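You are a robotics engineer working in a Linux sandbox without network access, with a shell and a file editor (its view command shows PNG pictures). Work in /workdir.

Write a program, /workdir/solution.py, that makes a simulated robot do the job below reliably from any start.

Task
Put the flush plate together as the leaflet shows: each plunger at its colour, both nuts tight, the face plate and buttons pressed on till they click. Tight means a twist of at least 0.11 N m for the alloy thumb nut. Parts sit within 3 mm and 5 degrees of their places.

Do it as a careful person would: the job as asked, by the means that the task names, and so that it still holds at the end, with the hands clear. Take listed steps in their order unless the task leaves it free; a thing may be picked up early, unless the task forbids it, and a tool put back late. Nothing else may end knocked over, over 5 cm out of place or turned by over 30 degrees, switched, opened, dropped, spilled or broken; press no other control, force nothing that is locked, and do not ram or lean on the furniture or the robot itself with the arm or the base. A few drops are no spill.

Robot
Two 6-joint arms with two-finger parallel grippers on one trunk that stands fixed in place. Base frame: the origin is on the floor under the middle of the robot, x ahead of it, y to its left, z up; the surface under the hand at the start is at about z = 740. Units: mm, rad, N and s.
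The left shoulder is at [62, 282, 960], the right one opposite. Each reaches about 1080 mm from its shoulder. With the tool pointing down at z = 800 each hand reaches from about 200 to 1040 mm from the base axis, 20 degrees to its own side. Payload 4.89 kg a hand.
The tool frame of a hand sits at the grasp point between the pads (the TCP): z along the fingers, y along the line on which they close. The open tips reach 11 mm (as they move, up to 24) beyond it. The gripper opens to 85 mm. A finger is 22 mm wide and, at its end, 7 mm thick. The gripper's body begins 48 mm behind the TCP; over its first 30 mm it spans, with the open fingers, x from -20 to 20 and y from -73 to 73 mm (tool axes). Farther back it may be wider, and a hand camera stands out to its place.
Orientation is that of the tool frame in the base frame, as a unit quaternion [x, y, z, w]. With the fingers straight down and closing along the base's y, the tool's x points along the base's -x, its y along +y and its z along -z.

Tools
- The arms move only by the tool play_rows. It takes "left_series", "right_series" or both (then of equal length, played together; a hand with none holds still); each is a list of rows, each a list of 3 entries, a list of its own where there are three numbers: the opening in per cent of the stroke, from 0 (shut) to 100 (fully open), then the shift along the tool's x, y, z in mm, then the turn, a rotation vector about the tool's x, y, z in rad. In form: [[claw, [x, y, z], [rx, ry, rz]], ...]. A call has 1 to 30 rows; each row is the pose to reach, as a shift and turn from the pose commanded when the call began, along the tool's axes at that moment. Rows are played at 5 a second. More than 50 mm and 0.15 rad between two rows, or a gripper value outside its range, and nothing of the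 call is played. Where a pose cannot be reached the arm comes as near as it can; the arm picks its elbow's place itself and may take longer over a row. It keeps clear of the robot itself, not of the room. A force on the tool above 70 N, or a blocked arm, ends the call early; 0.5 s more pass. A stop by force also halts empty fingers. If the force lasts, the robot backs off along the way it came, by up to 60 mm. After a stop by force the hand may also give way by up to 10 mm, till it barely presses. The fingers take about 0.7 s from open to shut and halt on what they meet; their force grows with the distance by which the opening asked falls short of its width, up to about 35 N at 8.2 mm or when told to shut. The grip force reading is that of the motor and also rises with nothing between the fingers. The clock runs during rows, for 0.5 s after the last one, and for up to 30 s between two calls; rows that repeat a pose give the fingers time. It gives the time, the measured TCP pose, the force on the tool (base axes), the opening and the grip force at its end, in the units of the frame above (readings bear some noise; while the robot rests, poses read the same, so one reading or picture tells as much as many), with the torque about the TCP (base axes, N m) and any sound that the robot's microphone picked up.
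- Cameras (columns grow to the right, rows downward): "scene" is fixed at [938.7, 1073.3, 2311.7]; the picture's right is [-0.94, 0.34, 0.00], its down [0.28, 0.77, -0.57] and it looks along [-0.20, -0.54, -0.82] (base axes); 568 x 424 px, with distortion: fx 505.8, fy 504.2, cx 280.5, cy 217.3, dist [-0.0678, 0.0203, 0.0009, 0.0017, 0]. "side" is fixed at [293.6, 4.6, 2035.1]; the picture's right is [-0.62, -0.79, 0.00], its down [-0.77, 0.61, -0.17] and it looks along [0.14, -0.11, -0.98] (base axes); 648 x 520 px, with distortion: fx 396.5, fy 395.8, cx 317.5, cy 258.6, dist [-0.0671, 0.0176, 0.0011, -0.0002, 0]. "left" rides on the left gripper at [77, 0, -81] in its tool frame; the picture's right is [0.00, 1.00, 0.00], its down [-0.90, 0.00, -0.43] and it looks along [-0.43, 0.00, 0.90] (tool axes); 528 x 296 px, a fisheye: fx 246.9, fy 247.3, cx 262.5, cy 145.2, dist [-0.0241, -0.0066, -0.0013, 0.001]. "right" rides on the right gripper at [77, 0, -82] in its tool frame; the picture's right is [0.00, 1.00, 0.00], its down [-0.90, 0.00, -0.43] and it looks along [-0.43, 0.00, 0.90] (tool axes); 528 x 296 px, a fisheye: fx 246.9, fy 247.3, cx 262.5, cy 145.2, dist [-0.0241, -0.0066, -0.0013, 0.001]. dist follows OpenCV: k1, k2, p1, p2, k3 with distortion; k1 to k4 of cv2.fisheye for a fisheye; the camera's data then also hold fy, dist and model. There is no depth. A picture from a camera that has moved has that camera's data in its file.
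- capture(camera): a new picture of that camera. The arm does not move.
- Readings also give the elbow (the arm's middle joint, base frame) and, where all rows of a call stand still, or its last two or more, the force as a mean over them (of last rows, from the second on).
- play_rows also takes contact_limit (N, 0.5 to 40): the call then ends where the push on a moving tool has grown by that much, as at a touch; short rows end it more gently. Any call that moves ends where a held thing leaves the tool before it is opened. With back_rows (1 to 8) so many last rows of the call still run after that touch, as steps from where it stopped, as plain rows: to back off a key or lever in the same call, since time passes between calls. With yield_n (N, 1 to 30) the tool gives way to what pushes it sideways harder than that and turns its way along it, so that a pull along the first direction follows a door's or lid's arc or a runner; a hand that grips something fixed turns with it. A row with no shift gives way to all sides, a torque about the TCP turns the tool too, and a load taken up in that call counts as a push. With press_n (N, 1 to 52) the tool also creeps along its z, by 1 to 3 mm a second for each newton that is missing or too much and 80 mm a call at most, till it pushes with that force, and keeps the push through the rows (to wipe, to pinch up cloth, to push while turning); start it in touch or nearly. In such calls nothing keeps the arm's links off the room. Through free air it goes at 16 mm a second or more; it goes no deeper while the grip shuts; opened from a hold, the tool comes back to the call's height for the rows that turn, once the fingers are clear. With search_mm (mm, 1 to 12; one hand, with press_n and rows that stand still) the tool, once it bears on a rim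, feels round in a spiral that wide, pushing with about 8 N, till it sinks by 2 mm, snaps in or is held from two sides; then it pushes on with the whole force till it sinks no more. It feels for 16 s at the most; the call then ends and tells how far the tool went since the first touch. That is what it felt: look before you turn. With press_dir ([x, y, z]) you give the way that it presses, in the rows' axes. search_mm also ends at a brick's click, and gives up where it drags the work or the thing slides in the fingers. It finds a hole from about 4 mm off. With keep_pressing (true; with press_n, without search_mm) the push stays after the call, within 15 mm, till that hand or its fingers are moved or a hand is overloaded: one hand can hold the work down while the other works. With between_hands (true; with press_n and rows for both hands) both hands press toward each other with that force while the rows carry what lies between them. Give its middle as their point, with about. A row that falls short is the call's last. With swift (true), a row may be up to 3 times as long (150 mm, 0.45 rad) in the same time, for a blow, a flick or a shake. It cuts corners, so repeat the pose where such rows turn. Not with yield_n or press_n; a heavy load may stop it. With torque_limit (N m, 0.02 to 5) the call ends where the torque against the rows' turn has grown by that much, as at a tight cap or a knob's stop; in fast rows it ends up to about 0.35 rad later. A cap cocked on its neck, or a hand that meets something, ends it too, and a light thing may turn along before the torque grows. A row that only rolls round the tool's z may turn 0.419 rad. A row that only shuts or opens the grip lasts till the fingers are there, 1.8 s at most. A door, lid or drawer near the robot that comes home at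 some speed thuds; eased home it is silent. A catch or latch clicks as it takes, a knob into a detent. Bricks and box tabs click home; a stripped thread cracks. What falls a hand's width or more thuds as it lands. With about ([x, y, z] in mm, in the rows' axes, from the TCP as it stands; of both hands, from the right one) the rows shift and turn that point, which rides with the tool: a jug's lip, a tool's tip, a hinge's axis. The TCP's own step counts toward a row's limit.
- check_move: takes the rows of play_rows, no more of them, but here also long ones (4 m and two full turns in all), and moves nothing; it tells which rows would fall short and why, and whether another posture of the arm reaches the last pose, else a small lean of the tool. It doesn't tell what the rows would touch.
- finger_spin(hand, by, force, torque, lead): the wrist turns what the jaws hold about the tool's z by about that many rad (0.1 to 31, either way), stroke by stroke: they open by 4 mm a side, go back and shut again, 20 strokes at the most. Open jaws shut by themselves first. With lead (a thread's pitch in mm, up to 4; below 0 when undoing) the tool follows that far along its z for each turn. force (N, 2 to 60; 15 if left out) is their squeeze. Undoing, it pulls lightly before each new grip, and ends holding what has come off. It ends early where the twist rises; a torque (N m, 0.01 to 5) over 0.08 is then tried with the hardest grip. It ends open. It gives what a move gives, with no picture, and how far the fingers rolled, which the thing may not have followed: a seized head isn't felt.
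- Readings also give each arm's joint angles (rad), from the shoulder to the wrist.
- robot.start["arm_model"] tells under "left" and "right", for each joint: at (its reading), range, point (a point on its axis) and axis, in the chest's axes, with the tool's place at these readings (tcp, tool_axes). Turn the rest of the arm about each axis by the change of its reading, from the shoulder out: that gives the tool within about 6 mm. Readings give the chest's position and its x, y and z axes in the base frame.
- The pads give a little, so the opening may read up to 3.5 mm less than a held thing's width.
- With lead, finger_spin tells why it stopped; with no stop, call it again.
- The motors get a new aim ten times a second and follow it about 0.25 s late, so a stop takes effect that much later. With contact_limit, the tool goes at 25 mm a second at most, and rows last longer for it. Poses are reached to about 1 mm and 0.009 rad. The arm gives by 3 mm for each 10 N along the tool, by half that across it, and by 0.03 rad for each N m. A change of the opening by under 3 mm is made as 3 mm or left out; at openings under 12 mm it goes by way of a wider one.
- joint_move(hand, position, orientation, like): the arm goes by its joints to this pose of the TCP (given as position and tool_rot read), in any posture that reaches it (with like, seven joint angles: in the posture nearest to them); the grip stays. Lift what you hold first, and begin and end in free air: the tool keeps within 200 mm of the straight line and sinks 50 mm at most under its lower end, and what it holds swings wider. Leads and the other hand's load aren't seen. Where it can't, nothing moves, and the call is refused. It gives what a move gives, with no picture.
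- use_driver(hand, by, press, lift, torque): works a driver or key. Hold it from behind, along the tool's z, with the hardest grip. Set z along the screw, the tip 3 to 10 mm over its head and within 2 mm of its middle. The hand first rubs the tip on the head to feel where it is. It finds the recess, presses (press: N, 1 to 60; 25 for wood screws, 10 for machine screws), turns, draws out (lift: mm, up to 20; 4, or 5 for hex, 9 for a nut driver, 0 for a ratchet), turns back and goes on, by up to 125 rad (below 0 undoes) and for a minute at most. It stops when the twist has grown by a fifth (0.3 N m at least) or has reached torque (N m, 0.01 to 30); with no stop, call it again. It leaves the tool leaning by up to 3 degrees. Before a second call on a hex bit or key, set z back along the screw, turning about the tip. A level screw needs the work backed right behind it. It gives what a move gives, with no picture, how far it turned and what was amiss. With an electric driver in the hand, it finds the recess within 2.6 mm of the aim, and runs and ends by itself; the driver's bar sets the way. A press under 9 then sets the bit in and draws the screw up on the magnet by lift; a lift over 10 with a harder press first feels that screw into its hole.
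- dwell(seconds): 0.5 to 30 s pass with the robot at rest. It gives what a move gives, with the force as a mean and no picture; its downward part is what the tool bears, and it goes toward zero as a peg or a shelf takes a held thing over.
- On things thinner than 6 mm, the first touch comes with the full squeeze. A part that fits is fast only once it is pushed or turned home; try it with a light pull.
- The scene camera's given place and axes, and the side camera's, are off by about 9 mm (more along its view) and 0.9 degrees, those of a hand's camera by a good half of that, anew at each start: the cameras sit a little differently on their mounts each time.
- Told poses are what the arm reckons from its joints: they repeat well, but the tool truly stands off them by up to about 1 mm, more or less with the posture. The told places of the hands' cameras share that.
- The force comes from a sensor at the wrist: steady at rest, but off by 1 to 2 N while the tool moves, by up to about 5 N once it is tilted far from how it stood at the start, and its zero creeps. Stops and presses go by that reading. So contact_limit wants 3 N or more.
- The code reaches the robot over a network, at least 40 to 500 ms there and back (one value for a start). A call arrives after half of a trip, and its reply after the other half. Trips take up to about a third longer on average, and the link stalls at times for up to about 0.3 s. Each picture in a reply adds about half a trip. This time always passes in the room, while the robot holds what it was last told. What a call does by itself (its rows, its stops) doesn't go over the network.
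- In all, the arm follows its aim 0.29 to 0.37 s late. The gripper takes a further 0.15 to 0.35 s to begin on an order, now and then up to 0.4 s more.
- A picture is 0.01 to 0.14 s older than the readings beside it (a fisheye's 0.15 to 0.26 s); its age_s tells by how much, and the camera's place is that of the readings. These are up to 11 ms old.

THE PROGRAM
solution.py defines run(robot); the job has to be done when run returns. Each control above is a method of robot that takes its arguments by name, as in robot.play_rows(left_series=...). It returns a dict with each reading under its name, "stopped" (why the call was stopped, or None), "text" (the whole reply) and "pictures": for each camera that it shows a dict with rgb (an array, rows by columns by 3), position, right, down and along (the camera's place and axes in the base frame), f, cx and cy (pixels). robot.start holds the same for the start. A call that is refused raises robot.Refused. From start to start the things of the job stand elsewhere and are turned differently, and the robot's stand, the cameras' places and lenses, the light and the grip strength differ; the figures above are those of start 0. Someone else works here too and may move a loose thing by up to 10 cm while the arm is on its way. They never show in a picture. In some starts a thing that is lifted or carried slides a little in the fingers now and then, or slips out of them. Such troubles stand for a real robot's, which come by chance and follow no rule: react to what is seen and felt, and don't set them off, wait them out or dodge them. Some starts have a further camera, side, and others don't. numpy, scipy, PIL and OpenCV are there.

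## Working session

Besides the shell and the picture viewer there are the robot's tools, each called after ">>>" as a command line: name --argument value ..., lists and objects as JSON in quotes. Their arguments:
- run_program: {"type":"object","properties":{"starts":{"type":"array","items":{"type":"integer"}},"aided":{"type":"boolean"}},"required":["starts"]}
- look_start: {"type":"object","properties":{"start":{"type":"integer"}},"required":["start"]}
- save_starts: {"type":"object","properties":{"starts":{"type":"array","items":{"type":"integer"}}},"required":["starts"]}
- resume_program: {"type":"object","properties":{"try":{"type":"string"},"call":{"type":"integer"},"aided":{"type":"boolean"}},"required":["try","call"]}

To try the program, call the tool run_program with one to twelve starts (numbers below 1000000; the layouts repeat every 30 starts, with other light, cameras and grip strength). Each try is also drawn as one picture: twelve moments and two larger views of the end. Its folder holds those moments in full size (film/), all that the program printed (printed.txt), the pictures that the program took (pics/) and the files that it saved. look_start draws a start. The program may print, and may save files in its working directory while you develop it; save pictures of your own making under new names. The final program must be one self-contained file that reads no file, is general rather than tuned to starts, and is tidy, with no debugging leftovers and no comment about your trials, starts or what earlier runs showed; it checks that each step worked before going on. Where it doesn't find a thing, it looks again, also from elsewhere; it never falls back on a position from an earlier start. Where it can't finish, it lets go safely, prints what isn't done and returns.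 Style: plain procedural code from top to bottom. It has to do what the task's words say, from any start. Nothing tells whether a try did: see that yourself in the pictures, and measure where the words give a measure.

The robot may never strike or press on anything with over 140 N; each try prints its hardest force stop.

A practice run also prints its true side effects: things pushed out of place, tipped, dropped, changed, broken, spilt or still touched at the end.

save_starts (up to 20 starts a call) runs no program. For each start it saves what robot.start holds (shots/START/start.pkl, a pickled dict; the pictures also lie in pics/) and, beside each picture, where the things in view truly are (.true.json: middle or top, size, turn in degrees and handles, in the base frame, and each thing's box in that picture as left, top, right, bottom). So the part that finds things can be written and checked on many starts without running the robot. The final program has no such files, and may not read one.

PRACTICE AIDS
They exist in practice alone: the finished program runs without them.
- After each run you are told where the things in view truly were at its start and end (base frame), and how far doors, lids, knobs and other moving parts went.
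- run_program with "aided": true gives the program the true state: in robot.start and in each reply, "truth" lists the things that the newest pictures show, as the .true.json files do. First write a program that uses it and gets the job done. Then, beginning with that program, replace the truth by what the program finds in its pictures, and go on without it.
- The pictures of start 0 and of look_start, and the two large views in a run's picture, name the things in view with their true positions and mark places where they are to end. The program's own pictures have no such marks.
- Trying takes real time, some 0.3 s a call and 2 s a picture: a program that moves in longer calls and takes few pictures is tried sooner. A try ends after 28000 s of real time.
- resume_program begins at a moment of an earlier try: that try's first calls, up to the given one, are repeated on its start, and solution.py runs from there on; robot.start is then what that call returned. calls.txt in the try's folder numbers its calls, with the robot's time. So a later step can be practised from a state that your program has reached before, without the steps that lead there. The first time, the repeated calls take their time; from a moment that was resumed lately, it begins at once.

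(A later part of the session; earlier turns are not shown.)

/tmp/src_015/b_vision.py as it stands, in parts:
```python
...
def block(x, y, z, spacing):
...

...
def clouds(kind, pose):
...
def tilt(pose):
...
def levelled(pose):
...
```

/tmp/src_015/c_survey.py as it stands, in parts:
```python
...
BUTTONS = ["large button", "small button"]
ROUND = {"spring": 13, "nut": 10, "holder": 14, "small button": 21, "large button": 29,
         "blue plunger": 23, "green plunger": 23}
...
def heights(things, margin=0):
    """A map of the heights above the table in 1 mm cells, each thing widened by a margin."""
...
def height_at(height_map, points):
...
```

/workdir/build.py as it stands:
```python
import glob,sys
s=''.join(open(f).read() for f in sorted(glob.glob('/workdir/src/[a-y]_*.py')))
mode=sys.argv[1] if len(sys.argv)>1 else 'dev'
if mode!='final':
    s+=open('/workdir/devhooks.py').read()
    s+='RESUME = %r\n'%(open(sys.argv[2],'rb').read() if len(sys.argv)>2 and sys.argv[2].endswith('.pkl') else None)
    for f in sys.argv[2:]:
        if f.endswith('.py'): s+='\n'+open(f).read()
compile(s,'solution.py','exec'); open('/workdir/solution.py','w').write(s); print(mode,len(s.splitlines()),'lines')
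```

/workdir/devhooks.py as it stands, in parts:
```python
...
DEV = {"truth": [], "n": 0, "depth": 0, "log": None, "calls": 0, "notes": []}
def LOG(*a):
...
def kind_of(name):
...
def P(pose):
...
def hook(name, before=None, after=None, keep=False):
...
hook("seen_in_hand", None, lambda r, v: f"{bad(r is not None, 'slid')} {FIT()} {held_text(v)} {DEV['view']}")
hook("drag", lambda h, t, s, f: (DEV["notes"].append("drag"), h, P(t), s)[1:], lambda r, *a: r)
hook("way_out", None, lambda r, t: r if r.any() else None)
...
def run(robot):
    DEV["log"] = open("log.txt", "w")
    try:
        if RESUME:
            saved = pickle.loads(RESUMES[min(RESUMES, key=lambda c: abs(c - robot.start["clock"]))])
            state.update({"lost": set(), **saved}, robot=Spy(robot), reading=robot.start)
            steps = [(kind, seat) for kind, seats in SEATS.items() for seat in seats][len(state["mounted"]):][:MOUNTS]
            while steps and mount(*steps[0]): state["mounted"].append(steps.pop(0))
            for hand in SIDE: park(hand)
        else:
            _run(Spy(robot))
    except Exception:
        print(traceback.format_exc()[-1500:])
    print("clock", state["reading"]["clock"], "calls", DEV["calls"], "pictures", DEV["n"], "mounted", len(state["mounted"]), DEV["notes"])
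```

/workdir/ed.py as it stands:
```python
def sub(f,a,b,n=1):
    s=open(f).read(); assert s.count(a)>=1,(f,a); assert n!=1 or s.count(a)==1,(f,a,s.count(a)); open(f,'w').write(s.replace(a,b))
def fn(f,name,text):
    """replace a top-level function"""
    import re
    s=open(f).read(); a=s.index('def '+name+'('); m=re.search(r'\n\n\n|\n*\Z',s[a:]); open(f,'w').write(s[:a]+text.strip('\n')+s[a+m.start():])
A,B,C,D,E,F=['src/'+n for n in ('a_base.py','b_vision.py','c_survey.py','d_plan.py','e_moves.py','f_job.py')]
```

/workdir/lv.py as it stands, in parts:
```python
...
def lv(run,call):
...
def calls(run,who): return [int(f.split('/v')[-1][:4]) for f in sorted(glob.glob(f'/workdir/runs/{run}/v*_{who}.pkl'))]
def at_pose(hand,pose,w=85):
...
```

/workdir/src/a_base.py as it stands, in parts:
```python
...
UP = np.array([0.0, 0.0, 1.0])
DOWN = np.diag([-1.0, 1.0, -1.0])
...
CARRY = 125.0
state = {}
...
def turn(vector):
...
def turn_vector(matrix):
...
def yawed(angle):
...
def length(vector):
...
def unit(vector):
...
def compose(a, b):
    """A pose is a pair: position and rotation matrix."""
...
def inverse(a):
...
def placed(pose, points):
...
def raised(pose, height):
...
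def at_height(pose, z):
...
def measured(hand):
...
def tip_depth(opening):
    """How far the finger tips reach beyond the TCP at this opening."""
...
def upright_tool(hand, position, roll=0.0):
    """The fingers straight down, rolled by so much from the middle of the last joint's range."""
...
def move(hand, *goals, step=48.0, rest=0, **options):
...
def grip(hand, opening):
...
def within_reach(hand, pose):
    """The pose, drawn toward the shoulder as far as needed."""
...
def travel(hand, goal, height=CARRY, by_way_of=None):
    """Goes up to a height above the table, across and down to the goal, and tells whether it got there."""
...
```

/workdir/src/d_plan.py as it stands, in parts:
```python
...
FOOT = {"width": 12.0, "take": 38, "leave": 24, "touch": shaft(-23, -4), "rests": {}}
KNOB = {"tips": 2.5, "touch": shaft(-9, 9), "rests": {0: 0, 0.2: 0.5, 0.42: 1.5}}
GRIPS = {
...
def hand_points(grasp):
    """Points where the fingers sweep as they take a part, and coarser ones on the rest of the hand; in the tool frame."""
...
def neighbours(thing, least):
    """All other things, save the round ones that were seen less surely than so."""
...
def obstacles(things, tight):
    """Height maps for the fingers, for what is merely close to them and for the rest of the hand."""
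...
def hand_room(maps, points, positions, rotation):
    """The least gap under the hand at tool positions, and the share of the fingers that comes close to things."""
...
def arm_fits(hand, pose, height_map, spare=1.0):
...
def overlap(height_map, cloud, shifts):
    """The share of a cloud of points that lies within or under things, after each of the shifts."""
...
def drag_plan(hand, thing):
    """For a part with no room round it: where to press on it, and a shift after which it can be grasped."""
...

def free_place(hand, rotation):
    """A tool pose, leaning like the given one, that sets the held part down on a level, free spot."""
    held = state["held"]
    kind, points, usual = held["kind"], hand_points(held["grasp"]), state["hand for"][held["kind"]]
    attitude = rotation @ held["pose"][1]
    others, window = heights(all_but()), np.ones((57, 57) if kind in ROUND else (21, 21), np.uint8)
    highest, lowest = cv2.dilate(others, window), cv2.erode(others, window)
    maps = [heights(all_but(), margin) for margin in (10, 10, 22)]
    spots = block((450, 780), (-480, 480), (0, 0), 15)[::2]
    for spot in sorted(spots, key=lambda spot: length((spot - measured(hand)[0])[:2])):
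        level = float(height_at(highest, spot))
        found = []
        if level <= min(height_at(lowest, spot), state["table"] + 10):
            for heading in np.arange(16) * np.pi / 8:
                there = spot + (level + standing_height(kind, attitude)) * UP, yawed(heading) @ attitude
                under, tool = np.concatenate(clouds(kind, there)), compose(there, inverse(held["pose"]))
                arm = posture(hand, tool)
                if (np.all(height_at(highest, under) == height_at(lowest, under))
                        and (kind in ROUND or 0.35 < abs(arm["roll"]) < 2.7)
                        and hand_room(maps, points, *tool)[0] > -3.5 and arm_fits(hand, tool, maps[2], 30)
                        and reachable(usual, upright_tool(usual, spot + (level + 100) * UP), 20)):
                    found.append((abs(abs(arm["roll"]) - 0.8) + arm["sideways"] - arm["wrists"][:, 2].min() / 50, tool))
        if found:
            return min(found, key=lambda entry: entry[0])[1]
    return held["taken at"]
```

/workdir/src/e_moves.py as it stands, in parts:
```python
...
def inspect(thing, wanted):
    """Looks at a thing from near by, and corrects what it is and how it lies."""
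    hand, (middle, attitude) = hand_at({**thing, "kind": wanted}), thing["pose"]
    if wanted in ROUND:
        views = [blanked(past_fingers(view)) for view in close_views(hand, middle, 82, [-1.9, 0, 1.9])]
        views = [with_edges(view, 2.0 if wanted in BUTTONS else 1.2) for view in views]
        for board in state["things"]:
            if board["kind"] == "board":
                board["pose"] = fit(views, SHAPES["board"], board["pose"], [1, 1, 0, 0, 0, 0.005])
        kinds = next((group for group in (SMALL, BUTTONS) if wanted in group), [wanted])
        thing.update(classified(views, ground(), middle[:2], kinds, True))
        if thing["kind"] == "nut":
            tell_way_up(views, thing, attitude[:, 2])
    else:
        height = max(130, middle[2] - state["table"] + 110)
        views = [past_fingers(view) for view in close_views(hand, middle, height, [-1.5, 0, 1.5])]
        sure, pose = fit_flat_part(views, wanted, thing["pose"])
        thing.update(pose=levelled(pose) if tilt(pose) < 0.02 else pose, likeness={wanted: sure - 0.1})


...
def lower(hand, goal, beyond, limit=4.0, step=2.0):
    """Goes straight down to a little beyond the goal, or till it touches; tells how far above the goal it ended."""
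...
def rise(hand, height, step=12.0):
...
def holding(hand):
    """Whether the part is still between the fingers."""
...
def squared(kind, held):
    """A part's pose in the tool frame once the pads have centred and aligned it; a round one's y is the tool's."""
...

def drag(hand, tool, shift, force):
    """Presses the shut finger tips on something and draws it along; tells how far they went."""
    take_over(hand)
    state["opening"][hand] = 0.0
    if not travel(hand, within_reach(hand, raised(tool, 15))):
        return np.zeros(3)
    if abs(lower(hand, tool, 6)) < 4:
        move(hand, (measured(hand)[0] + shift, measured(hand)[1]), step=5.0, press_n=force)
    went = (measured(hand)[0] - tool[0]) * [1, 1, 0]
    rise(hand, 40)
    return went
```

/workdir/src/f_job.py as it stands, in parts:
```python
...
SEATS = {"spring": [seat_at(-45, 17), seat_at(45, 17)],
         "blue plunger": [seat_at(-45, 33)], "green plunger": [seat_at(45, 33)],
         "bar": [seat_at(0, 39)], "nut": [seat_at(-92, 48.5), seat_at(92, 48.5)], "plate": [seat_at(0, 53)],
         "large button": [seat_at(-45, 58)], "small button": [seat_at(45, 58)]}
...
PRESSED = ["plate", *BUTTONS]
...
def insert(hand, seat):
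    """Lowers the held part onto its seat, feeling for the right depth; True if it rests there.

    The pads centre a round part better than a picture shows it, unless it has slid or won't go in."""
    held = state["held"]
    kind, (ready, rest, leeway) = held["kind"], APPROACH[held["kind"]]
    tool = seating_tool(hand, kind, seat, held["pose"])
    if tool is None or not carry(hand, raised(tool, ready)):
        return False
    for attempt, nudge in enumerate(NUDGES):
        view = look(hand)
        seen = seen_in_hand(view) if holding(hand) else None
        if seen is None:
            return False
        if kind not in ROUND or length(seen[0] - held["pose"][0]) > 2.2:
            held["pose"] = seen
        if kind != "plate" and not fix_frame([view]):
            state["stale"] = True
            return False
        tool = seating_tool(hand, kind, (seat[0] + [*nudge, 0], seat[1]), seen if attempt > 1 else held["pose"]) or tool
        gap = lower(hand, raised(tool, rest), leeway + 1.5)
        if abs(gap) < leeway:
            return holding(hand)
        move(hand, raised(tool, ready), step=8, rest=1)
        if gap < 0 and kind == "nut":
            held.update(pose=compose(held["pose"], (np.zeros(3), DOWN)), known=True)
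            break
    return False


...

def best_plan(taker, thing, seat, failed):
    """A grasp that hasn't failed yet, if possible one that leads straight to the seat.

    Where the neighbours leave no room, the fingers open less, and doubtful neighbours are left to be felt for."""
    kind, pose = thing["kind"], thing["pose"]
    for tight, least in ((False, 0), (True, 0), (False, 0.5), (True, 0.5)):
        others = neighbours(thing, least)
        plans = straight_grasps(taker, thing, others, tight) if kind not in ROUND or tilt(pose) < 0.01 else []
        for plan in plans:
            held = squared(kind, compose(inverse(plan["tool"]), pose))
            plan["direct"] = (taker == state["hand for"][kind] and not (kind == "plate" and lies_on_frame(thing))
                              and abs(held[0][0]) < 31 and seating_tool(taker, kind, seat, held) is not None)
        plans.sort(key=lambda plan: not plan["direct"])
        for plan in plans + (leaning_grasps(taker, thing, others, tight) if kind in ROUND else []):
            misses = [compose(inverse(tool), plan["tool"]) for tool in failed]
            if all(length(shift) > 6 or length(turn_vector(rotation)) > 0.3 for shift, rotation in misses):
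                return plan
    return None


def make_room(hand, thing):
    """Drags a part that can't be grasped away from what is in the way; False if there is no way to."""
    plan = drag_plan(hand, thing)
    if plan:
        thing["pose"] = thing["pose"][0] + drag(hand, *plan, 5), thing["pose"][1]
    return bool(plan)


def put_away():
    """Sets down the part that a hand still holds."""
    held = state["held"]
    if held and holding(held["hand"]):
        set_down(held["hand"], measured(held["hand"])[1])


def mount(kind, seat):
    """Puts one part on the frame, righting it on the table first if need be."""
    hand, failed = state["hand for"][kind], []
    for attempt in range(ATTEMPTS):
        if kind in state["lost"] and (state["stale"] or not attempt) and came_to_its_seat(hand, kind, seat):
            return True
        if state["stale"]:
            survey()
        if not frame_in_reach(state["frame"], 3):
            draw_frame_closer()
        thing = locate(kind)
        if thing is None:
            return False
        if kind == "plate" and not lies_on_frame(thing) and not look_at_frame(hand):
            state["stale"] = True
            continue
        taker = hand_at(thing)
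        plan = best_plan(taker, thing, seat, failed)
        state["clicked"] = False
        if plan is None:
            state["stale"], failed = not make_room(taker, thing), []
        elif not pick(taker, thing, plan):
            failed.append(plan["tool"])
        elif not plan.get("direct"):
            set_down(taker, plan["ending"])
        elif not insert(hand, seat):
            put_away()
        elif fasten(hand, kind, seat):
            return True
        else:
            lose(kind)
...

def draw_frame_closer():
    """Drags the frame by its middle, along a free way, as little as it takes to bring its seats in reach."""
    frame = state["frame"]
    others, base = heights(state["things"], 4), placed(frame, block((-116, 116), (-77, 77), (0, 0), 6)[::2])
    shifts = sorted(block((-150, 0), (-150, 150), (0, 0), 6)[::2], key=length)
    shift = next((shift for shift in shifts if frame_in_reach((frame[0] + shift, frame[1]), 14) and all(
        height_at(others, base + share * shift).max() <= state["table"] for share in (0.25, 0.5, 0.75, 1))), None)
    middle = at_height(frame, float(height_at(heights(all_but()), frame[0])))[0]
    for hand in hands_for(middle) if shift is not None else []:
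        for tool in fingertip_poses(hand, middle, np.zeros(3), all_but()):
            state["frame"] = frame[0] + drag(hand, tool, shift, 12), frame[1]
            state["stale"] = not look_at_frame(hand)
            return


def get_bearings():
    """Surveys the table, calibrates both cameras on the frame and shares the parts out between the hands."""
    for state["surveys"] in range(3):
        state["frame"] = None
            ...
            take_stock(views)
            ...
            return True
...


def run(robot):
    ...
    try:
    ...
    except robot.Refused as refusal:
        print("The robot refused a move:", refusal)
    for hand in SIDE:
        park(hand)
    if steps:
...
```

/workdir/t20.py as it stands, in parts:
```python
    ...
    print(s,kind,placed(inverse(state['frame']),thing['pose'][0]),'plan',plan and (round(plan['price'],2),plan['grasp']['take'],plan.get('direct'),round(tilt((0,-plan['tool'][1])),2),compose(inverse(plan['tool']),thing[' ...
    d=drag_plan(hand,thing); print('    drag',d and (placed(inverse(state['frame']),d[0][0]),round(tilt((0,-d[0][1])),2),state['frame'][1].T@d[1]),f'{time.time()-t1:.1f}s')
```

```bash
cd /workdir && cat > /tmp/e3.py <<'E'
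from ed import *
import re
old=open('/tmp/src_015/f_job.py').read()
a=old.index('def draw_frame_closer'); b=old.index('def get_bearings')
fn(F,'draw_frame_closer',old[a:b])
fn(D,'fingertip_poses','''
def fingers_behind(hand, thing, shift, others):
    """Where the shut fingers dip in behind a part to push it by a shift, and how far they have to go; or None."""
    way, cloud = unit(shift), np.concatenate(clouds(thing["kind"], thing["pose"]))
    across, tip = np.cross(UP, way), tip_depth(0)
    line = cloud[np.abs((cloud - thing["pose"][0]) @ across) < 9]
    line = line[line @ way < np.min(line @ way) + 12]
    rear = thing["pose"][0] + np.min((line - thing["pose"][0]) @ way) * way
    fingers, body = hand_points({"width": 0, "take": 0})
    points = np.concatenate([fingers, block((-11, 11), (-7, 7), (tip - 12, tip), 2)]), body
    before, after = obstacles(others + [thing], True), obstacles(others, True)
    found = []
    for lean, roll in [(0, np.pi / 2), (0, -np.pi / 2), *product((0, 0.35, 0.6, 0.8, -0.85), (0, np.pi))]:
        rotation = turn(lean * across) @ np.c_[-way, across, -UP] @ yawed(roll)
        tips = points[0] @ rotation.T
        lowest = tips[tips[:, 2] < tips[:, 2].min() + 0.1].mean(axis=0)
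        backs = np.arange(1.0, 20)
        places = rear - np.outer(backs, way) - lowest
        places[:, 2] -= hand_room(before, points, places, rotation)[0] - 1
        places[:, 2] = np.maximum(places[:, 2], line[:, 2].min() + 2 - lowest[2])
        depths = np.minimum(line[:, 2].max() - places[:, 2] - lowest[2], 5)
        best = np.argmax(depths - 0.02 * np.abs(backs - 14))
        ahead = tips[tips[:, 2] + places[best, 2] < line[:, 2].max()] + places[best]
        if depths[best] > 2:
            stroke = shift + ((rear - ahead) @ way).min() * way
            path = places[best] + np.outer(np.linspace(0, 1, 8), stroke)
            if hand_room(after, points, path, rotation)[0].min() > 0 and arm_fits(hand, (path[0], rotation), after[2]):
                found.append((abs(lean) - depths[best], (path[0], rotation), stroke))
    return min(found, key=lambda entry: entry[0])[1:] if found else None
'''.replace('stroke','push'))
fn(D,'drag_plan','''
def push_plan(hand, thing):
    """For a part with no room round it: a shift, if possible one after which it can be grasped, and how to push it."""
    kind, pose, others = thing["kind"], thing["pose"], neighbours(thing, 0.5)
    cloud, count = np.concatenate(clouds(kind, pose)), 16 if kind in ROUND else 4
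    shifts = np.array([yawed(2 * np.pi * k / count) @ unit(pose[1][:, 0] * [1, 1, 0]) * far
                       for k in range(count) for far in (7, 12, 20, 30, 45, 65)])
    solid = heights(others)
    blocked = np.max([overlap(solid, cloud, share * shifts) for share in np.linspace(0.2, 1, 5)], axis=0)
    blocked = np.maximum(blocked - overlap(solid, cloud, np.zeros((1, 3))), 0)
    crowded = sum(overlap(heights(others, margin), cloud, shifts) for margin in (6, 14, 24))
    found = []
    for k in np.argsort(crowded + 30 * blocked + np.linalg.norm(shifts, axis=1) / 500)[:48]:
        push = len(found) < 12 and blocked[k] < 0.05 and fingers_behind(hand, thing, shifts[k], others)
        if push:
            found.append((shifts[k], *push))
            moved = {"kind": kind, "pose": (pose[0] + 0.85 * shifts[k], pose[1])}
            if (leaning_grasps if kind in ROUND else straight_grasps)(hand, moved, others, True):
                return found[-1]
    return found[0] if found else None
''')
s=open(E).read(); s=s[:s.index('\n\ndef drag(')]; open(E,'w').write(s)
fn(F,'make_room','''
def make_room(hand, thing):
    """Pushes a part that can't be grasped away from what is in the way; False if there is no way to."""
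    plan = push_plan(hand, thing)
    if plan is None:
        return False
    shift, tool, push = plan
    state["opening"][hand] = 0.0
    pushed = travel(hand, within_reach(hand, raised(tool, 20))) and lower(hand, tool, 0.5) < 4
    if pushed:
        move(hand, (measured(hand)[0] + push, measured(hand)[1]), step=4.0, contact_limit=8.0)
        thing["pose"] = thing["pose"][0] + shift, thing["pose"][1]
    rise(hand, 40)
    return pushed
''')
sub('devhooks.py','''hook("drag", lambda h, t, s, f: (DEV["notes"].append("drag"), h, P(t), s)[1:], lambda r, *a: r)''','''hook("push_plan", None, lambda r, *a: (DEV["notes"].append("push" if r else "NO PUSH"), r and (r[0], P(r[1]), r[2]))[1])
hook("make_room", lambda *a: "", lambda r, *a: r)''')
sub('t20.py','''d=drag_plan(hand,thing); print('    drag',d and (placed(inverse(state['frame']),d[0][0]),round(tilt((0,-d[0][1])),2),state['frame'][1].T@d[1])''','''d=push_plan(hand,thing); print('    push',d and (state['frame'][1].T@d[0],placed(inverse(state['frame']),placed(d[1],[0,0,23.8])),state['frame'][1].T@d[1][1][:,2],state['frame'][1].T@d[1][1][:,1],state['frame'][1].T@d[2])''')
E
python3 /tmp/e3.py && python3 t20.py
```

```text
153 nut [-42.07  61.7   10.28] plan (np.float64(1.62), 26.6, None, 0.0, array([ 6.55,  0.  , 22.42])) 0.7s way out [0. 0. 0.]
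    push (array([64.86, -4.27,  0.  ]), array([-76.13,  63.94,  14.87]), array([-0.34,  0.02, -0.94]), array([ 0.07,  1.  , -0.  ]), array([77.66, -5.11,  0.  ])) 3.5s
155 bar [-24.89 -98.35   3.9 ] plan None 0.4s way out [0. 0. 0.]
    push (array([-64.96,   2.41,   0.  ]), array([  95.03, -102.8 ,    1.9 ]), array([ 0.,  0., -1.]), array([-1.  ,  0.04,  0.  ]), array([-67.45,   2.5 ,   0.  ])) 1.1s
160 green plunger [ 73.8  -44.02  18.57] plan (np.float64(4.07), 19.0, None, 0.0, array([-19.64,  -0.  ,  13.84])) 0.7s way out [0. 0. 0.]
    push (array([-6.83, -1.52,  0.  ]), array([111.12, -35.74,  23.24]), array([ 0.,  0., -1.]), array([-0.98, -0.22,  0.  ]), array([-8.3 , -1.84,  0.  ])) 1.0s
162 bar [ -1.5 -37.7   7.7] plan (np.float64(0.29), 39.0, True, 0.0, array([ 0.  ,  0.  , 20.94])) 0.4s way out [0. 0. 0.]
    push (array([-0.08,  7.  ,  0.  ]), array([ -1.12, -69.37,  14.62]), array([ 0.01, -0.72, -0.7 ]), array([-1.  , -0.01, -0.  ]), array([-0.12, 10.08,  0.  ])) 0.8s
170 bar [-30.28 -45.77  15.35] plan None 0.4s way out [0. 0. 0.]
    push (array([0.59, 6.97, 0.  ]), array([-32.99, -77.68,  17.  ]), array([ 0.,  0., -1.]), array([0.08, 1.  , 0.  ]), array([ 1.32, 15.44,  0.  ])) 0.7s
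175 nut [ 96.94 -34.8    8.54] plan None 6.2s way out [0. 0. 0.]
    push None 2.5s
176 bar [-2.71 41.51  9.23] plan None 0.5s way out [0. 0. 0.]
    push (array([ 0.04, -7.  ,  0.  ]), array([-2.81, 56.25, 17.34]), array([ 0.  , -0.75, -0.66]), array([ 1.  ,  0.01, -0.  ]), array([ 0.06, -9.37,  0.  ])) 0.7s
```

```bash
cd /workdir && cat > /tmp/e4.py <<'E'
from ed import *
sub(D,'''        if depths[best] > 2:
            push = shift + ((rear - ahead) @ way).min() * way
''','''        if depths[best] > -1:
            push = shift + ((rear - ahead) @ way).min() * way
''')
sub(D,'''tips[:, 2] + places[best, 2] < line[:, 2].max()]''','''tips[:, 2] < lowest[2] + max(depths[best], 2)]''')
sub(D,'''def push_plan(hand, thing):''','''def is_new(tool, tried):
    misses = [compose(inverse(other), tool) for other in tried]
    return all(length(shift) > 6 or length(turn_vector(rotation)) > 0.3 for shift, rotation in misses)


def push_plan(hand, thing, tried):''')
sub(D,'for far in (7, 12, 20, 30, 45, 65)])','for far in (9, 13, 20, 30, 45, 65)])')
sub(D,'''        if push:
            found.append((shifts[k], *push))
            moved = {"kind": kind, "pose": (pose[0] + 0.85 * shifts[k], pose[1])}''','''        if push and is_new(push[0], tried):
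            found.append((shifts[k], *push))
            moved = {"kind": kind, "pose": (pose[0] + shifts[k] - 3 * unit(shifts[k]), pose[1])}''')
sub(D,'''"rests": {0: 0, 0.2: 0.5, 0.42: 1.5}}''','''"rests": {0: 0, 0.2: 0.5, 0.42: 1.5, np.pi / 2: 1.5}}''')
sub(F,'''            misses = [compose(inverse(tool), plan["tool"]) for tool in failed]
            if all(length(shift) > 6 or length(turn_vector(rotation)) > 0.3 for shift, rotation in misses):
''','''            if is_new(plan["tool"], tried):
''')
sub(F,'def best_plan(taker, thing, seat, failed):','def best_plan(taker, thing, seat, tried):')
fn(F,'make_room','''
def make_room(hand, thing, tried):
    """Pushes a part that can't be grasped away from what is in the way; False if there is no way to."""
    plan = push_plan(hand, thing, tried)
    if plan is None:
        return False
    shift, tool, push = plan
    tried.append(tool)
    state["opening"][hand] = 0.0
    if travel(hand, within_reach(hand, raised(tool, 20))) and lower(hand, tool, 2, limit=3.0) < 4:
        move(hand, (measured(hand)[0] + push, measured(hand)[1]), step=4.0, contact_limit=8.0)
        thing["pose"] = thing["pose"][0] + shift, thing["pose"][1]
    rise(hand, 40)
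    return True
''')
sub(F,'''    hand, failed = state["hand for"][kind], []''','''    hand, tried = state["hand for"][kind], []''')
sub(F,'best_plan(taker, thing, seat, failed)','best_plan(taker, thing, seat, tried)')
sub(F,'''            state["stale"], failed = not make_room(taker, thing), []
''','''            if not make_room(taker, thing, tried):
                state["stale"], tried = True, []
''')
sub(F,'failed.append(plan["tool"])','tried.append(plan["tool"])')
sub(F,'''        if gap < 0 and kind == "nut":
            held.update(pose=compose(held["pose"], (np.zeros(3), DOWN)), known=True)
            break
    return False''','''        if gap < 0 and kind == "nut":
            break
    if kind in BUTTONS or gap < 0 and kind == "nut":
        held.update(pose=compose(held["pose"], (np.zeros(3), DOWN)), known=True)
    return False''')
sub(E,'''        if thing["kind"] == "nut":
            tell_way_up''','''        if thing["kind"] == "nut" or thing.get("known"):
            tell_way_up''')
sub(F,'''        print("The robot refused a move:", refusal)
''','''        print("The robot refused a move:", refusal)
    put_away()
''')
sub('t20.py','push_plan(hand,thing)','push_plan(hand,thing,[])')
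E
python3 /tmp/e4.py && python3 t20.py | grep push
cat > inject.py <<'E'
_carry = carry
CH = {}
ATTEMPTS = 12
def chance(): return CH.setdefault("rng", np.random.default_rng(int(abs(state["frame"][0][0] * 1000)) % 100000))
def carry(hand, goal):
    rng = chance()
    kind = state["held"]["kind"]
    odds = {"bar": 0.8, "nut": 0.35, "plate": 0.5}.get(kind, 0.25)
    if sys._getframe(1).f_code.co_name == "insert" and CH.get("n", 0) < 4 + (kind in PRESSED) and kind not in CH and rng.random() < odds:
        CH["n"] = CH.get("n", 0) + 1; CH[kind] = 1
        mode = rng.random()
        if mode < 0.25: there = raised(goal, 4), 
        else:
            back = (measured(hand)[0] - goal[0]) * [1, 1, 0]
            r = min(length(back), 5 + (260 if kind in PRESSED else 120) * rng.random() ** 1.3)
            there = within_reach(hand, at_height((goal[0] + r * unit(back), goal[1]), state["table"] + CARRY)),
        there = there[0][0], turn(rng.normal(0, 0.04 if kind not in ROUND else 0.15, 3)) @ there[0][1]
        _carry(hand, there)
        if state["held"]:
            w = state["held"]["grasp"]["width"]; grip(hand, w + 7); grip(hand, 0)
            T = state["robot"].capture(camera=hand)
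            LOG("INJECTED DROP", kind, "offset", np.round(there[0] - goal[0]), [(t["centre"], t["tilt"], np.round(placed(inverse(state["frame"]), t["centre"]))) for t in DEV["truth"] if kind_of(t["name"]) == kind])
            DEV["notes"].append("DROP")
        return holding(hand) and False
    return _carry(hand, goal)
_locate = locate
def locate(kind):
    thing = _locate(kind)
    if thing and kind in BUTTONS and "flip" + kind not in CH and tilt(thing["pose"]) < 0.01:
        CH["flip" + kind] = 1
        if chance().random() < 0.2:
            thing.update(pose=compose(thing["pose"], (np.zeros(3), DOWN)), known=True); LOG("INJECTED FLIP"); DEV["notes"].append("FLIP")
    return thing
E
python3 - <<'E'
from ed import *
sub('devhooks.py','''"mounted", len(state["mounted"]), DEV["notes"])''','''"mounted", len(state["mounted"]), ",".join(n for n in DEV["notes"] if n not in ("insert", "survey")).replace("set_down", "sd").replace(" plunger", "").replace(" button", "")[:330])''')
E
cat > t21.py <<'E'
from lv import *
v,T=lv('015_start171',calls('015_start171','close_views')[-1])
print([(t['kind'],t['pose'][0]) for t in state['things'] if 'button' in t['kind']])
for kind in BUTTONS:
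  for p in ([650,-200,749.5],[600,-450,749.5],[800,-300,749.5]):
    state['things']=[]; state['hand for']={k:'right' for k in SEATS}
    thing={'kind':kind,'pose':(np.array(p),DOWN),'likeness':{kind:1}}; state['things']=[thing]
    for k in range(3):
        at_pose('right',upright_tool('right',[650,-200,900]))
        plan=best_plan('right',thing,SEATS[kind][0],[])
        if not plan: print('none');break
        if plan.get('direct') is not None: print('direct');break
        state['held']={'kind':kind,'grasp':plan['grasp'],'pose':squared(kind,compose(inverse(plan['tool']),thing['pose'])),'taken at':None}
        state['things']=[]
        tool=free_place('right',plan['ending']); pose=compose(tool,state['held']['pose'])
        print(kind,round(plan['price'],2),'lean',round(tilt((0,-plan['tool'][1])),2),round(tilt((0,-tool[1])),2),'->',pose[0],round(tilt(pose),2))
        thing['pose']=pose if tilt(pose)>0.5 else levelled(pose); state['things']=[thing]
E
python3 t21.py
```

```text
    push (array([ 2.89, -8.52,  0.  ]), array([-52.17,  91.49,  24.29]), array([-0.23,  0.68, -0.7 ]), array([-0.95, -0.32, -0.  ]), array([  6.99, -20.62,   0.  ])) 0.8s
    push (array([-64.96,   2.41,   0.  ]), array([  95.03, -102.8 ,    1.9 ]), array([ 0.,  0., -1.]), array([-1.  ,  0.04,  0.  ]), array([-73.45,   2.73,   0.  ])) 0.9s
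    push (array([-8.79, -1.95,  0.  ]), array([111.12, -35.74,  23.24]), array([ 0.,  0., -1.]), array([-0.98, -0.22,  0.  ]), array([-16.11,  -3.58,   0.  ])) 1.4s
    push (array([-0.11,  9.  ,  0.  ]), array([ -1.12, -69.37,  14.62]), array([ 0.01, -0.72, -0.7 ]), array([-1.  , -0.01,  0.  ]), array([-0.14, 12.08,  0.  ])) 0.9s
    push (array([0.76, 8.97, 0.  ]), array([-32.99, -77.68,  17.  ]), array([ 0.,  0., -1.]), array([0.08, 1.  , 0.  ]), array([ 1.48, 17.44,  0.  ])) 0.4s
    push None 2.2s
    push (array([ 0.06, -9.  ,  0.  ]), array([-2.81, 56.25, 17.34]), array([ 0.  , -0.75, -0.66]), array([1.  , 0.01, 0.  ]), array([  0.07, -11.37,   0.  ])) 0.5s
[('small button', array([ 596.1 , -320.05,  758.21]))]
large button 3.43 lean 0.79 0.78 -> [ 650.87 -199.38  768.65] 1.57
large button 1.94 lean 0.71 0.67 -> [ 650.87 -199.38  755.  ] 0.2
direct
large button 3.43 lean 0.79 0.78 -> [ 650.87 -199.38  768.65] 1.57
large button 1.94 lean 0.71 0.67 -> [ 650.87 -199.38  755.  ] 0.2
direct
large button 3.43 lean 0.79 0.78 -> [ 650.87 -199.38  768.65] 1.57
large button 1.94 lean 0.71 0.67 -> [ 650.87 -199.38  755.  ] 0.2
direct
small button 3.43 lean 0.79 0.78 -> [ 650.87 -199.38  760.67] 1.57
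small button 2.03 lean 0.79 0.78 -> [ 650.87 -199.38  749.5 ] 0.0
direct
small button 3.43 lean 0.79 0.78 -> [ 650.87 -199.38  760.67] 1.57
small button 2.03 lean 0.79 0.78 -> [ 650.87 -199.38  749.5 ] 0.0
direct
small button 3.43 lean 0.79 0.78 -> [ 650.87 -199.38  760.67] 1.57
small button 2.03 lean 0.79 0.78 -> [ 650.87 -199.38  749.5 ] 0.0
direct
```

```bash
cd /workdir && python3 - <<'E'
from ed import *
sub(D,'depths[best] > -1:','depths[best] > -2.5:')
sub(F,'lower(hand, tool, 2, limit=3.0) < 4:','lower(hand, tool, 4, limit=3.0) < 4:')
sub(F,'move(hand, (measured(hand)[0] + push, measured(hand)[1]), step=4.0','move(hand, (measured(hand)[0] + push + 0.5 * UP, measured(hand)[1]), step=4.0')
E
python3 t20.py | grep push; python3 build.py dev inject.py
```

```text
    push (array([ 8.57, -9.78,  0.  ]), array([-57.76,  79.6 ,  17.  ]), array([ 0.,  0., -1.]), array([ 0.66, -0.75,  0.  ]), array([ 12.85, -14.66,   0.  ])) 0.7s
    push (array([-64.96,   2.41,   0.  ]), array([  95.03, -102.8 ,    1.9 ]), array([ 0.,  0., -1.]), array([-1.  ,  0.04,  0.  ]), array([-73.45,   2.73,   0.  ])) 1.2s
    push (array([-8.79, -1.95,  0.  ]), array([111.12, -35.74,  23.24]), array([ 0.,  0., -1.]), array([-0.98, -0.22,  0.  ]), array([-16.11,  -3.58,   0.  ])) 1.1s
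    push (array([-0.11,  9.  ,  0.  ]), array([ -1.12, -69.37,  14.62]), array([ 0.01, -0.72, -0.7 ]), array([-1.  , -0.01,  0.  ]), array([-0.14, 12.08,  0.  ])) 0.7s
    push (array([0.76, 8.97, 0.  ]), array([-32.99, -77.68,  17.  ]), array([ 0.,  0., -1.]), array([0.08, 1.  , 0.  ]), array([ 1.48, 17.44,  0.  ])) 0.4s
    push None 3.0s
    push (array([ 0.06, -9.  ,  0.  ]), array([-2.81, 56.25, 17.34]), array([ 0.  , -0.75, -0.66]), array([1.  , 0.01, 0.  ]), array([  0.07, -11.37,   0.  ])) 0.8s
dev 1774 lines
```

```bash
cd /workdir && python3 - <<'E'
from ed import *
sub(D,'''    """Where the shut fingers dip in behind a part to push it by a shift, and how far they have to go; or None."""''','''    """Ways to dip the shut fingers in behind a part and push it by a shift, each with its price."""''')
sub(D,'''                found.append((abs(lean) - depths[best], (path[0], rotation), push))
    return min(found, key=lambda entry: entry[0])[1:] if found else None''','''                found.append({"price": abs(lean) + 5 - depths[best], "tool": (path[0], rotation), "push": push})
    return found''')
s=open(D).read(); a=s.index('    found = []\n    for k in np.argsort(crowded'); b=s.index('def free_place')
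s=s[:a]+'''    prices = crowded + 30 * blocked + np.linalg.norm(shifts, axis=1) / 500
    found = [{**plan, "price": plan["price"] + 2 * prices[k], "shift": shifts[k]}
             for k in np.argsort(prices)[:60] if blocked[k] < 0.05
             for plan in fingers_behind(hand, thing, shifts[k], others, maps) if is_new(plan["tool"], tried)]
    found.sort(key=lambda plan: plan["price"])
    for plan in [plan for plan in found if plan["price"] < found[0]["price"] + 3][:10 if kind in ROUND else 60]:
        moved = {"kind": kind, "pose": (pose[0] + plan["shift"] - 3 * unit(plan["shift"]), pose[1])}
        if (leaning_grasps if kind in ROUND else straight_grasps)(hand, moved, others, True):
            return plan
    return found[0] if found else None


'''+s[b:]
open(D,'w').write(s)
sub(D,'def fingers_behind(hand, thing, shift, others):','def fingers_behind(hand, thing, shift, before, after):')
sub(D,'''    before, after = obstacles(others + [thing], True), obstacles(others, True)
    found = []
    for lean''','''    found = []
    for lean''')
sub(D,'fingers_behind(hand, thing, shifts[k], others, maps)','fingers_behind(hand, thing, shifts[k], before, after)')
sub(D,'''    solid = heights(others)
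''','''    solid, before, after = heights(others), obstacles(others + [thing], True), obstacles(others, True)
''')
sub(F,'''    shift, tool, push = plan
    tried.append(tool)
''','''    tool = plan["tool"]
    tried.append(tool)
''')
sub(F,'[0] + push + 0.5','[0] + plan["push"] + 0.5')
sub(F,'[0] + shift, thing["pose"][1]','[0] + plan["shift"], thing["pose"][1]')
sub('devhooks.py','r and (r[0], P(r[1]), r[2])','r and (round(r["price"], 1), r["shift"], P(r["tool"]), r["push"])')
sub('t20.py',"print('    push',d and (","d=d and (d['shift'],d['tool'],d['push'],d['price']); print('    push',d and (round(d[3],1),")
E
python3 t20.py | grep push
cat >> t20.py <<'E'
    if s==175:
        others=neighbours(thing,0.5); print([(t['kind'],placed(inverse(state['frame']),t['pose'][0])) for t in others if length(t['pose'][0]-thing['pose'][0])<100])
        before,after=obstacles(others+[thing],True),obstacles(others,True)
        sh=state['frame'][1]@[-20,0,0]
        print(fingers_behind(hand,thing,sh,before,after)); print([float(height_at(before[0],placed(state['frame'],[x,-35,0]))) for x in range(104,118)])
E
python3 t20.py | grep -A4 ^175
```

```text
    push (np.float64(2.3), array([64.86, -4.27,  0.  ]), array([-76.13,  63.94,  14.87]), array([-0.34,  0.02, -0.94]), array([ 0.07,  1.  , -0.  ]), array([77.66, -5.11,  0.  ])) 2.1s
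    push (np.float64(1.9), array([-64.96,   2.41,   0.  ]), array([  95.03, -102.8 ,    1.9 ]), array([ 0.,  0., -1.]), array([-1.  ,  0.04,  0.  ]), array([-73.45,   2.73,   0.  ])) 1.0s
    push (np.float64(0.8), array([-8.79, -1.95,  0.  ]), array([111.12, -35.74,  23.24]), array([ 0.,  0., -1.]), array([-0.98, -0.22,  0.  ]), array([-16.11,  -3.58,   0.  ])) 2.0s
    push (np.float64(5.4), array([-0.11,  9.  ,  0.  ]), array([ -1.12, -69.37,  14.62]), array([ 0.01, -0.72, -0.7 ]), array([-1.  , -0.01,  0.  ]), array([-0.14, 12.08,  0.  ])) 1.7s
    push (np.float64(2.1), array([ 8.97, -0.76,  0.  ]), array([-149.89,  -35.59,   19.17]), array([ 0.,  0., -1.]), array([ 1.  , -0.08,  0.  ]), array([17.44, -1.48,  0.  ])) 0.8s
    push None 1.1s
    push (np.float64(3.8), array([ 0.06, -9.  ,  0.  ]), array([-2.81, 56.25, 17.34]), array([ 0.  , -0.75, -0.66]), array([1.  , 0.01, 0.  ]), array([  0.07, -11.37,   0.  ])) 1.1s
175 nut [ 96.94 -34.8    8.54] plan None 7.0s way out [0. 0. 0.]
    push None 0.8s
[('spring', array([45.,  0., 17.])), ('green plunger', array([45.,  0., 33.]))]
[]
[754.0386962890625, 754.0386962890625, 754.0386962890625, 754.0386962890625, 754.0386962890625, 744.0, 744.0, 744.0, 756.0, 756.0, 756.0, 756.0, 756.0, 756.0]
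```

```bash
cd /workdir && python3 - <<'E'
from ed import *
sub(D,'''    for plan in [plan for plan in found if plan["price"] < found[0]["price"] + 3][:10 if kind in ROUND else 60]:
''','''    for plan in found[:10 if kind in ROUND else 80]:
''')
E
cat >> t20.py <<'E'
        src=open('src/d_plan.py').read(); a=src.index('def fingers_behind'); b=src.index('def is_new')
        exec(src[a:b].replace('def fingers_behind','def fb').replace("        if depths[best] > -2.5:","        print(lean,roll,depths.round(1)[:10],backs[best])\n        if depths[best] > -2.5:").replace("            if hand_room(after","            print('   ',hand_room(after, points, path, rotation)[0].round(1),arm_fits(hand, (path[0], rotation), after[2]))\n            if hand_room(after"))
        fb(hand,thing,sh,before,after)
E
python3 t20.py | grep -v "^1[567]"
```

```text
    push (np.float64(2.3), array([64.86, -4.27,  0.  ]), array([-76.13,  63.94,  14.87]), array([-0.34,  0.02, -0.94]), array([ 0.07,  1.  , -0.  ]), array([77.66, -5.11,  0.  ])) 1.7s
    push (np.float64(1.9), array([-64.96,   2.41,   0.  ]), array([  95.03, -102.8 ,    1.9 ]), array([ 0.,  0., -1.]), array([-1.  ,  0.04,  0.  ]), array([-73.45,   2.73,   0.  ])) 1.0s
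    push (np.float64(0.8), array([-8.79, -1.95,  0.  ]), array([111.12, -35.74,  23.24]), array([ 0.,  0., -1.]), array([-0.98, -0.22,  0.  ]), array([-16.11,  -3.58,   0.  ])) 2.3s
    push (np.float64(5.4), array([-0.11,  9.  ,  0.  ]), array([ -1.12, -69.37,  14.62]), array([ 0.01, -0.72, -0.7 ]), array([-1.  , -0.01,  0.  ]), array([-0.14, 12.08,  0.  ])) 1.6s
    push (np.float64(2.1), array([ 8.97, -0.76,  0.  ]), array([-149.89,  -35.59,   19.17]), array([ 0.,  0., -1.]), array([ 1.  , -0.08,  0.  ]), array([17.44, -1.48,  0.  ])) 0.7s
    push None 1.2s
[('spring', array([45.,  0., 17.])), ('green plunger', array([45.,  0., 33.]))]
[]
[754.0386962890625, 754.0386962890625, 754.0386962890625, 754.0386962890625, 754.0386962890625, 744.0, 744.0, 744.0, 756.0, 756.0, 756.0, 756.0, 756.0, 756.0]
0 1.5707963267948966 [-3.  -5.5 -5.5 -5.5 -5.5 -5.5 -5.5 -5.5 -5.5 -5.5] 14.0
0 -1.5707963267948966 [-3.  -5.5 -5.5 -5.5 -5.5 -5.5 -5.5 -5.5 -5.5 -5.5] 14.0
0 0 [-5.5 -5.5 -5.5 -5.5 -5.5 -5.5 -5.5 -5.5 -5.5 -5.5] 14.0
0 3.141592653589793 [-5.5 -5.5 -5.5 -5.5 -5.5 -5.5 -5.5 -5.5 -5.5 -5.5] 14.0
0.35 0 [ -6.3  -6.3  -6.3  -6.3  -6.3 -10.9 -10.9 -10.9 -10.9 -10.9] 5.0
0.35 3.141592653589793 [ -6.3  -6.3  -6.3  -6.3  -6.3 -10.9 -10.9 -10.9 -10.9 -10.9] 5.0
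0.6 0 [-5.9 -5.9 -9.8 -9.8 -9.8 -9.8 -9.8 -9.8 -9.8 -9.8] 2.0
0.6 3.141592653589793 [-5.9 -5.9 -9.8 -9.8 -9.8 -9.8 -9.8 -9.8 -9.8 -9.8] 2.0
0.8 0 [-12.2 -12.2 -12.2 -12.2 -12.2 -12.2 -12.2 -12.2 -12.2 -14.2] 9.0
0.8 3.141592653589793 [-28.7 -28.7 -28.7 -28.7 -28.7 -28.7 -28.7 -28.7 -28.7 -28.7] 14.0
-0.85 0 [-1.  -0.7 -1.8 -3.  -3.  -3.  -3.  -3.  -3.  -3. ] 18.0
    [ 1.  -4.5 -7.3 -6.1 -1.6  0.3  0.3 -9.8] True
-0.85 3.141592653589793 [-1.  -0.7 -1.8 -3.  -3.  -3.  -3.  -3.  -3.  -3. ] 18.0
    [ 1.  -4.5 -7.3 -6.1 -1.6  0.3  0.3 -9.8] True
    push (np.float64(3.8), array([ 0.06, -9.  ,  0.  ]), array([-2.81, 56.25, 17.34]), array([ 0.  , -0.75, -0.66]), array([1.  , 0.01, 0.  ]), array([  0.07, -11.37,   0.  ])) 1.4s
```

```bash
cd /workdir && python3 - <<'E'
from ed import *
fn(D,'fingers_behind','''
def fingers_behind(hand, thing, shift, before, after):
    """Ways to dip the shut fingers in behind a part and push it by a shift, each with its price."""
    middle, cloud = thing["pose"][0], np.concatenate(clouds(thing["kind"], thing["pose"]))
    way, across, tip = unit(shift), unit(np.cross(UP, shift)), tip_depth(0)
    line = cloud[np.abs((cloud - middle) @ across) < 9]
    line = line[line @ way < np.min(line @ way) + 12]
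    rear, backs = middle + np.min((line - middle) @ way) * way, np.arange(1.0, 15)
    fingers, body = hand_points({"width": 0, "take": 0})
    points = np.concatenate([fingers, block((-11, 11), (-7, 7), (tip - 12, tip), 2)]), body
    found = []
    for lean, roll in [(0, np.pi / 2), (0, -np.pi / 2), *product((0, 0.35, 0.6, 0.8, -0.85), (0, np.pi))]:
        rotation = turn(lean * across) @ np.c_[-way, across, -UP] @ yawed(roll)
        tips = points[0] @ rotation.T
        lowest = tips[tips[:, 2] < tips[:, 2].min() + 0.1].mean(axis=0)
        places = rear - np.outer(backs, way) - lowest
        places[:, 2] += 1 - hand_room(before, points, places, rotation)[0]
        places[:, 2] = np.maximum(places[:, 2], line[:, 2].min() + 2 - lowest[2])
        depths = np.minimum(line[:, 2].max() - places[:, 2] - lowest[2], 5)
        for k in [k for k in np.argsort(-depths - 0.02 * backs) if depths[k] > max(-2.5, depths.max() - 1.5)][::3]:
            ahead = tips[tips[:, 2] < lowest[2] + max(depths[k], 2)] + places[k]
            push, tool = shift + ((rear - ahead) @ way).min() * way, (places[k], rotation)
            path = places[k] + np.outer(np.linspace(0, 1, 8), push)
            if hand_room(after, points, path, rotation)[0].min() > -0.5 and arm_fits(hand, tool, after[2]):
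                found.append({"price": abs(lean) + 5 - depths[k], "tool": tool, "push": push})
                break
    return found
''')
s=open('t20.py').read(); open('t20.py','w').write(s[:s.index('    if s==175')])
E
python3 t20.py | grep push; python3 build.py dev inject.py
```

```text
    push (np.float64(2.3), array([64.86, -4.27,  0.  ]), array([-76.13,  63.94,  14.87]), array([-0.34,  0.02, -0.94]), array([ 0.07,  1.  , -0.  ]), array([77.66, -5.11,  0.  ])) 2.8s
    push (np.float64(1.9), array([-64.96,   2.41,   0.  ]), array([  93.03, -102.72,    1.9 ]), array([ 0.,  0., -1.]), array([-0.04, -1.  ,  0.  ]), array([-67.95,   2.52,   0.  ])) 1.1s
    push (np.float64(0.8), array([-8.79, -1.95,  0.  ]), array([110.14, -35.95,  23.24]), array([ 0.,  0., -1.]), array([ 0.22, -0.98,  0.  ]), array([-11.71,  -2.6 ,   0.  ])) 2.4s
    push (np.float64(5.4), array([-0.11,  9.  ,  0.  ]), array([ -1.12, -69.37,  14.62]), array([ 0.01, -0.72, -0.7 ]), array([-1.  , -0.01, -0.  ]), array([-0.14, 12.08,  0.  ])) 1.4s
    push (np.float64(2.1), array([ 8.97, -0.76,  0.  ]), array([-147.9 ,  -35.76,   19.17]), array([ 0.,  0., -1.]), array([0.08, 1.  , 0.  ]), array([11.96, -1.02,  0.  ])) 0.8s
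    push (np.float64(9.9), array([-8.71,  2.25,  0.  ]), array([100.35, -35.68,  23.3 ]), array([-0.73,  0.19, -0.66]), array([-0.25, -0.97, -0.  ]), array([-8.51,  2.2 ,  0.  ])) 7.6s
    push (np.float64(3.8), array([ 0.06, -9.  ,  0.  ]), array([-2.81, 56.25, 17.34]), array([ 0.  , -0.75, -0.66]), array([1.  , 0.01, 0.  ]), array([  0.07, -11.37,   0.  ])) 0.7s
dev 1773 lines
```

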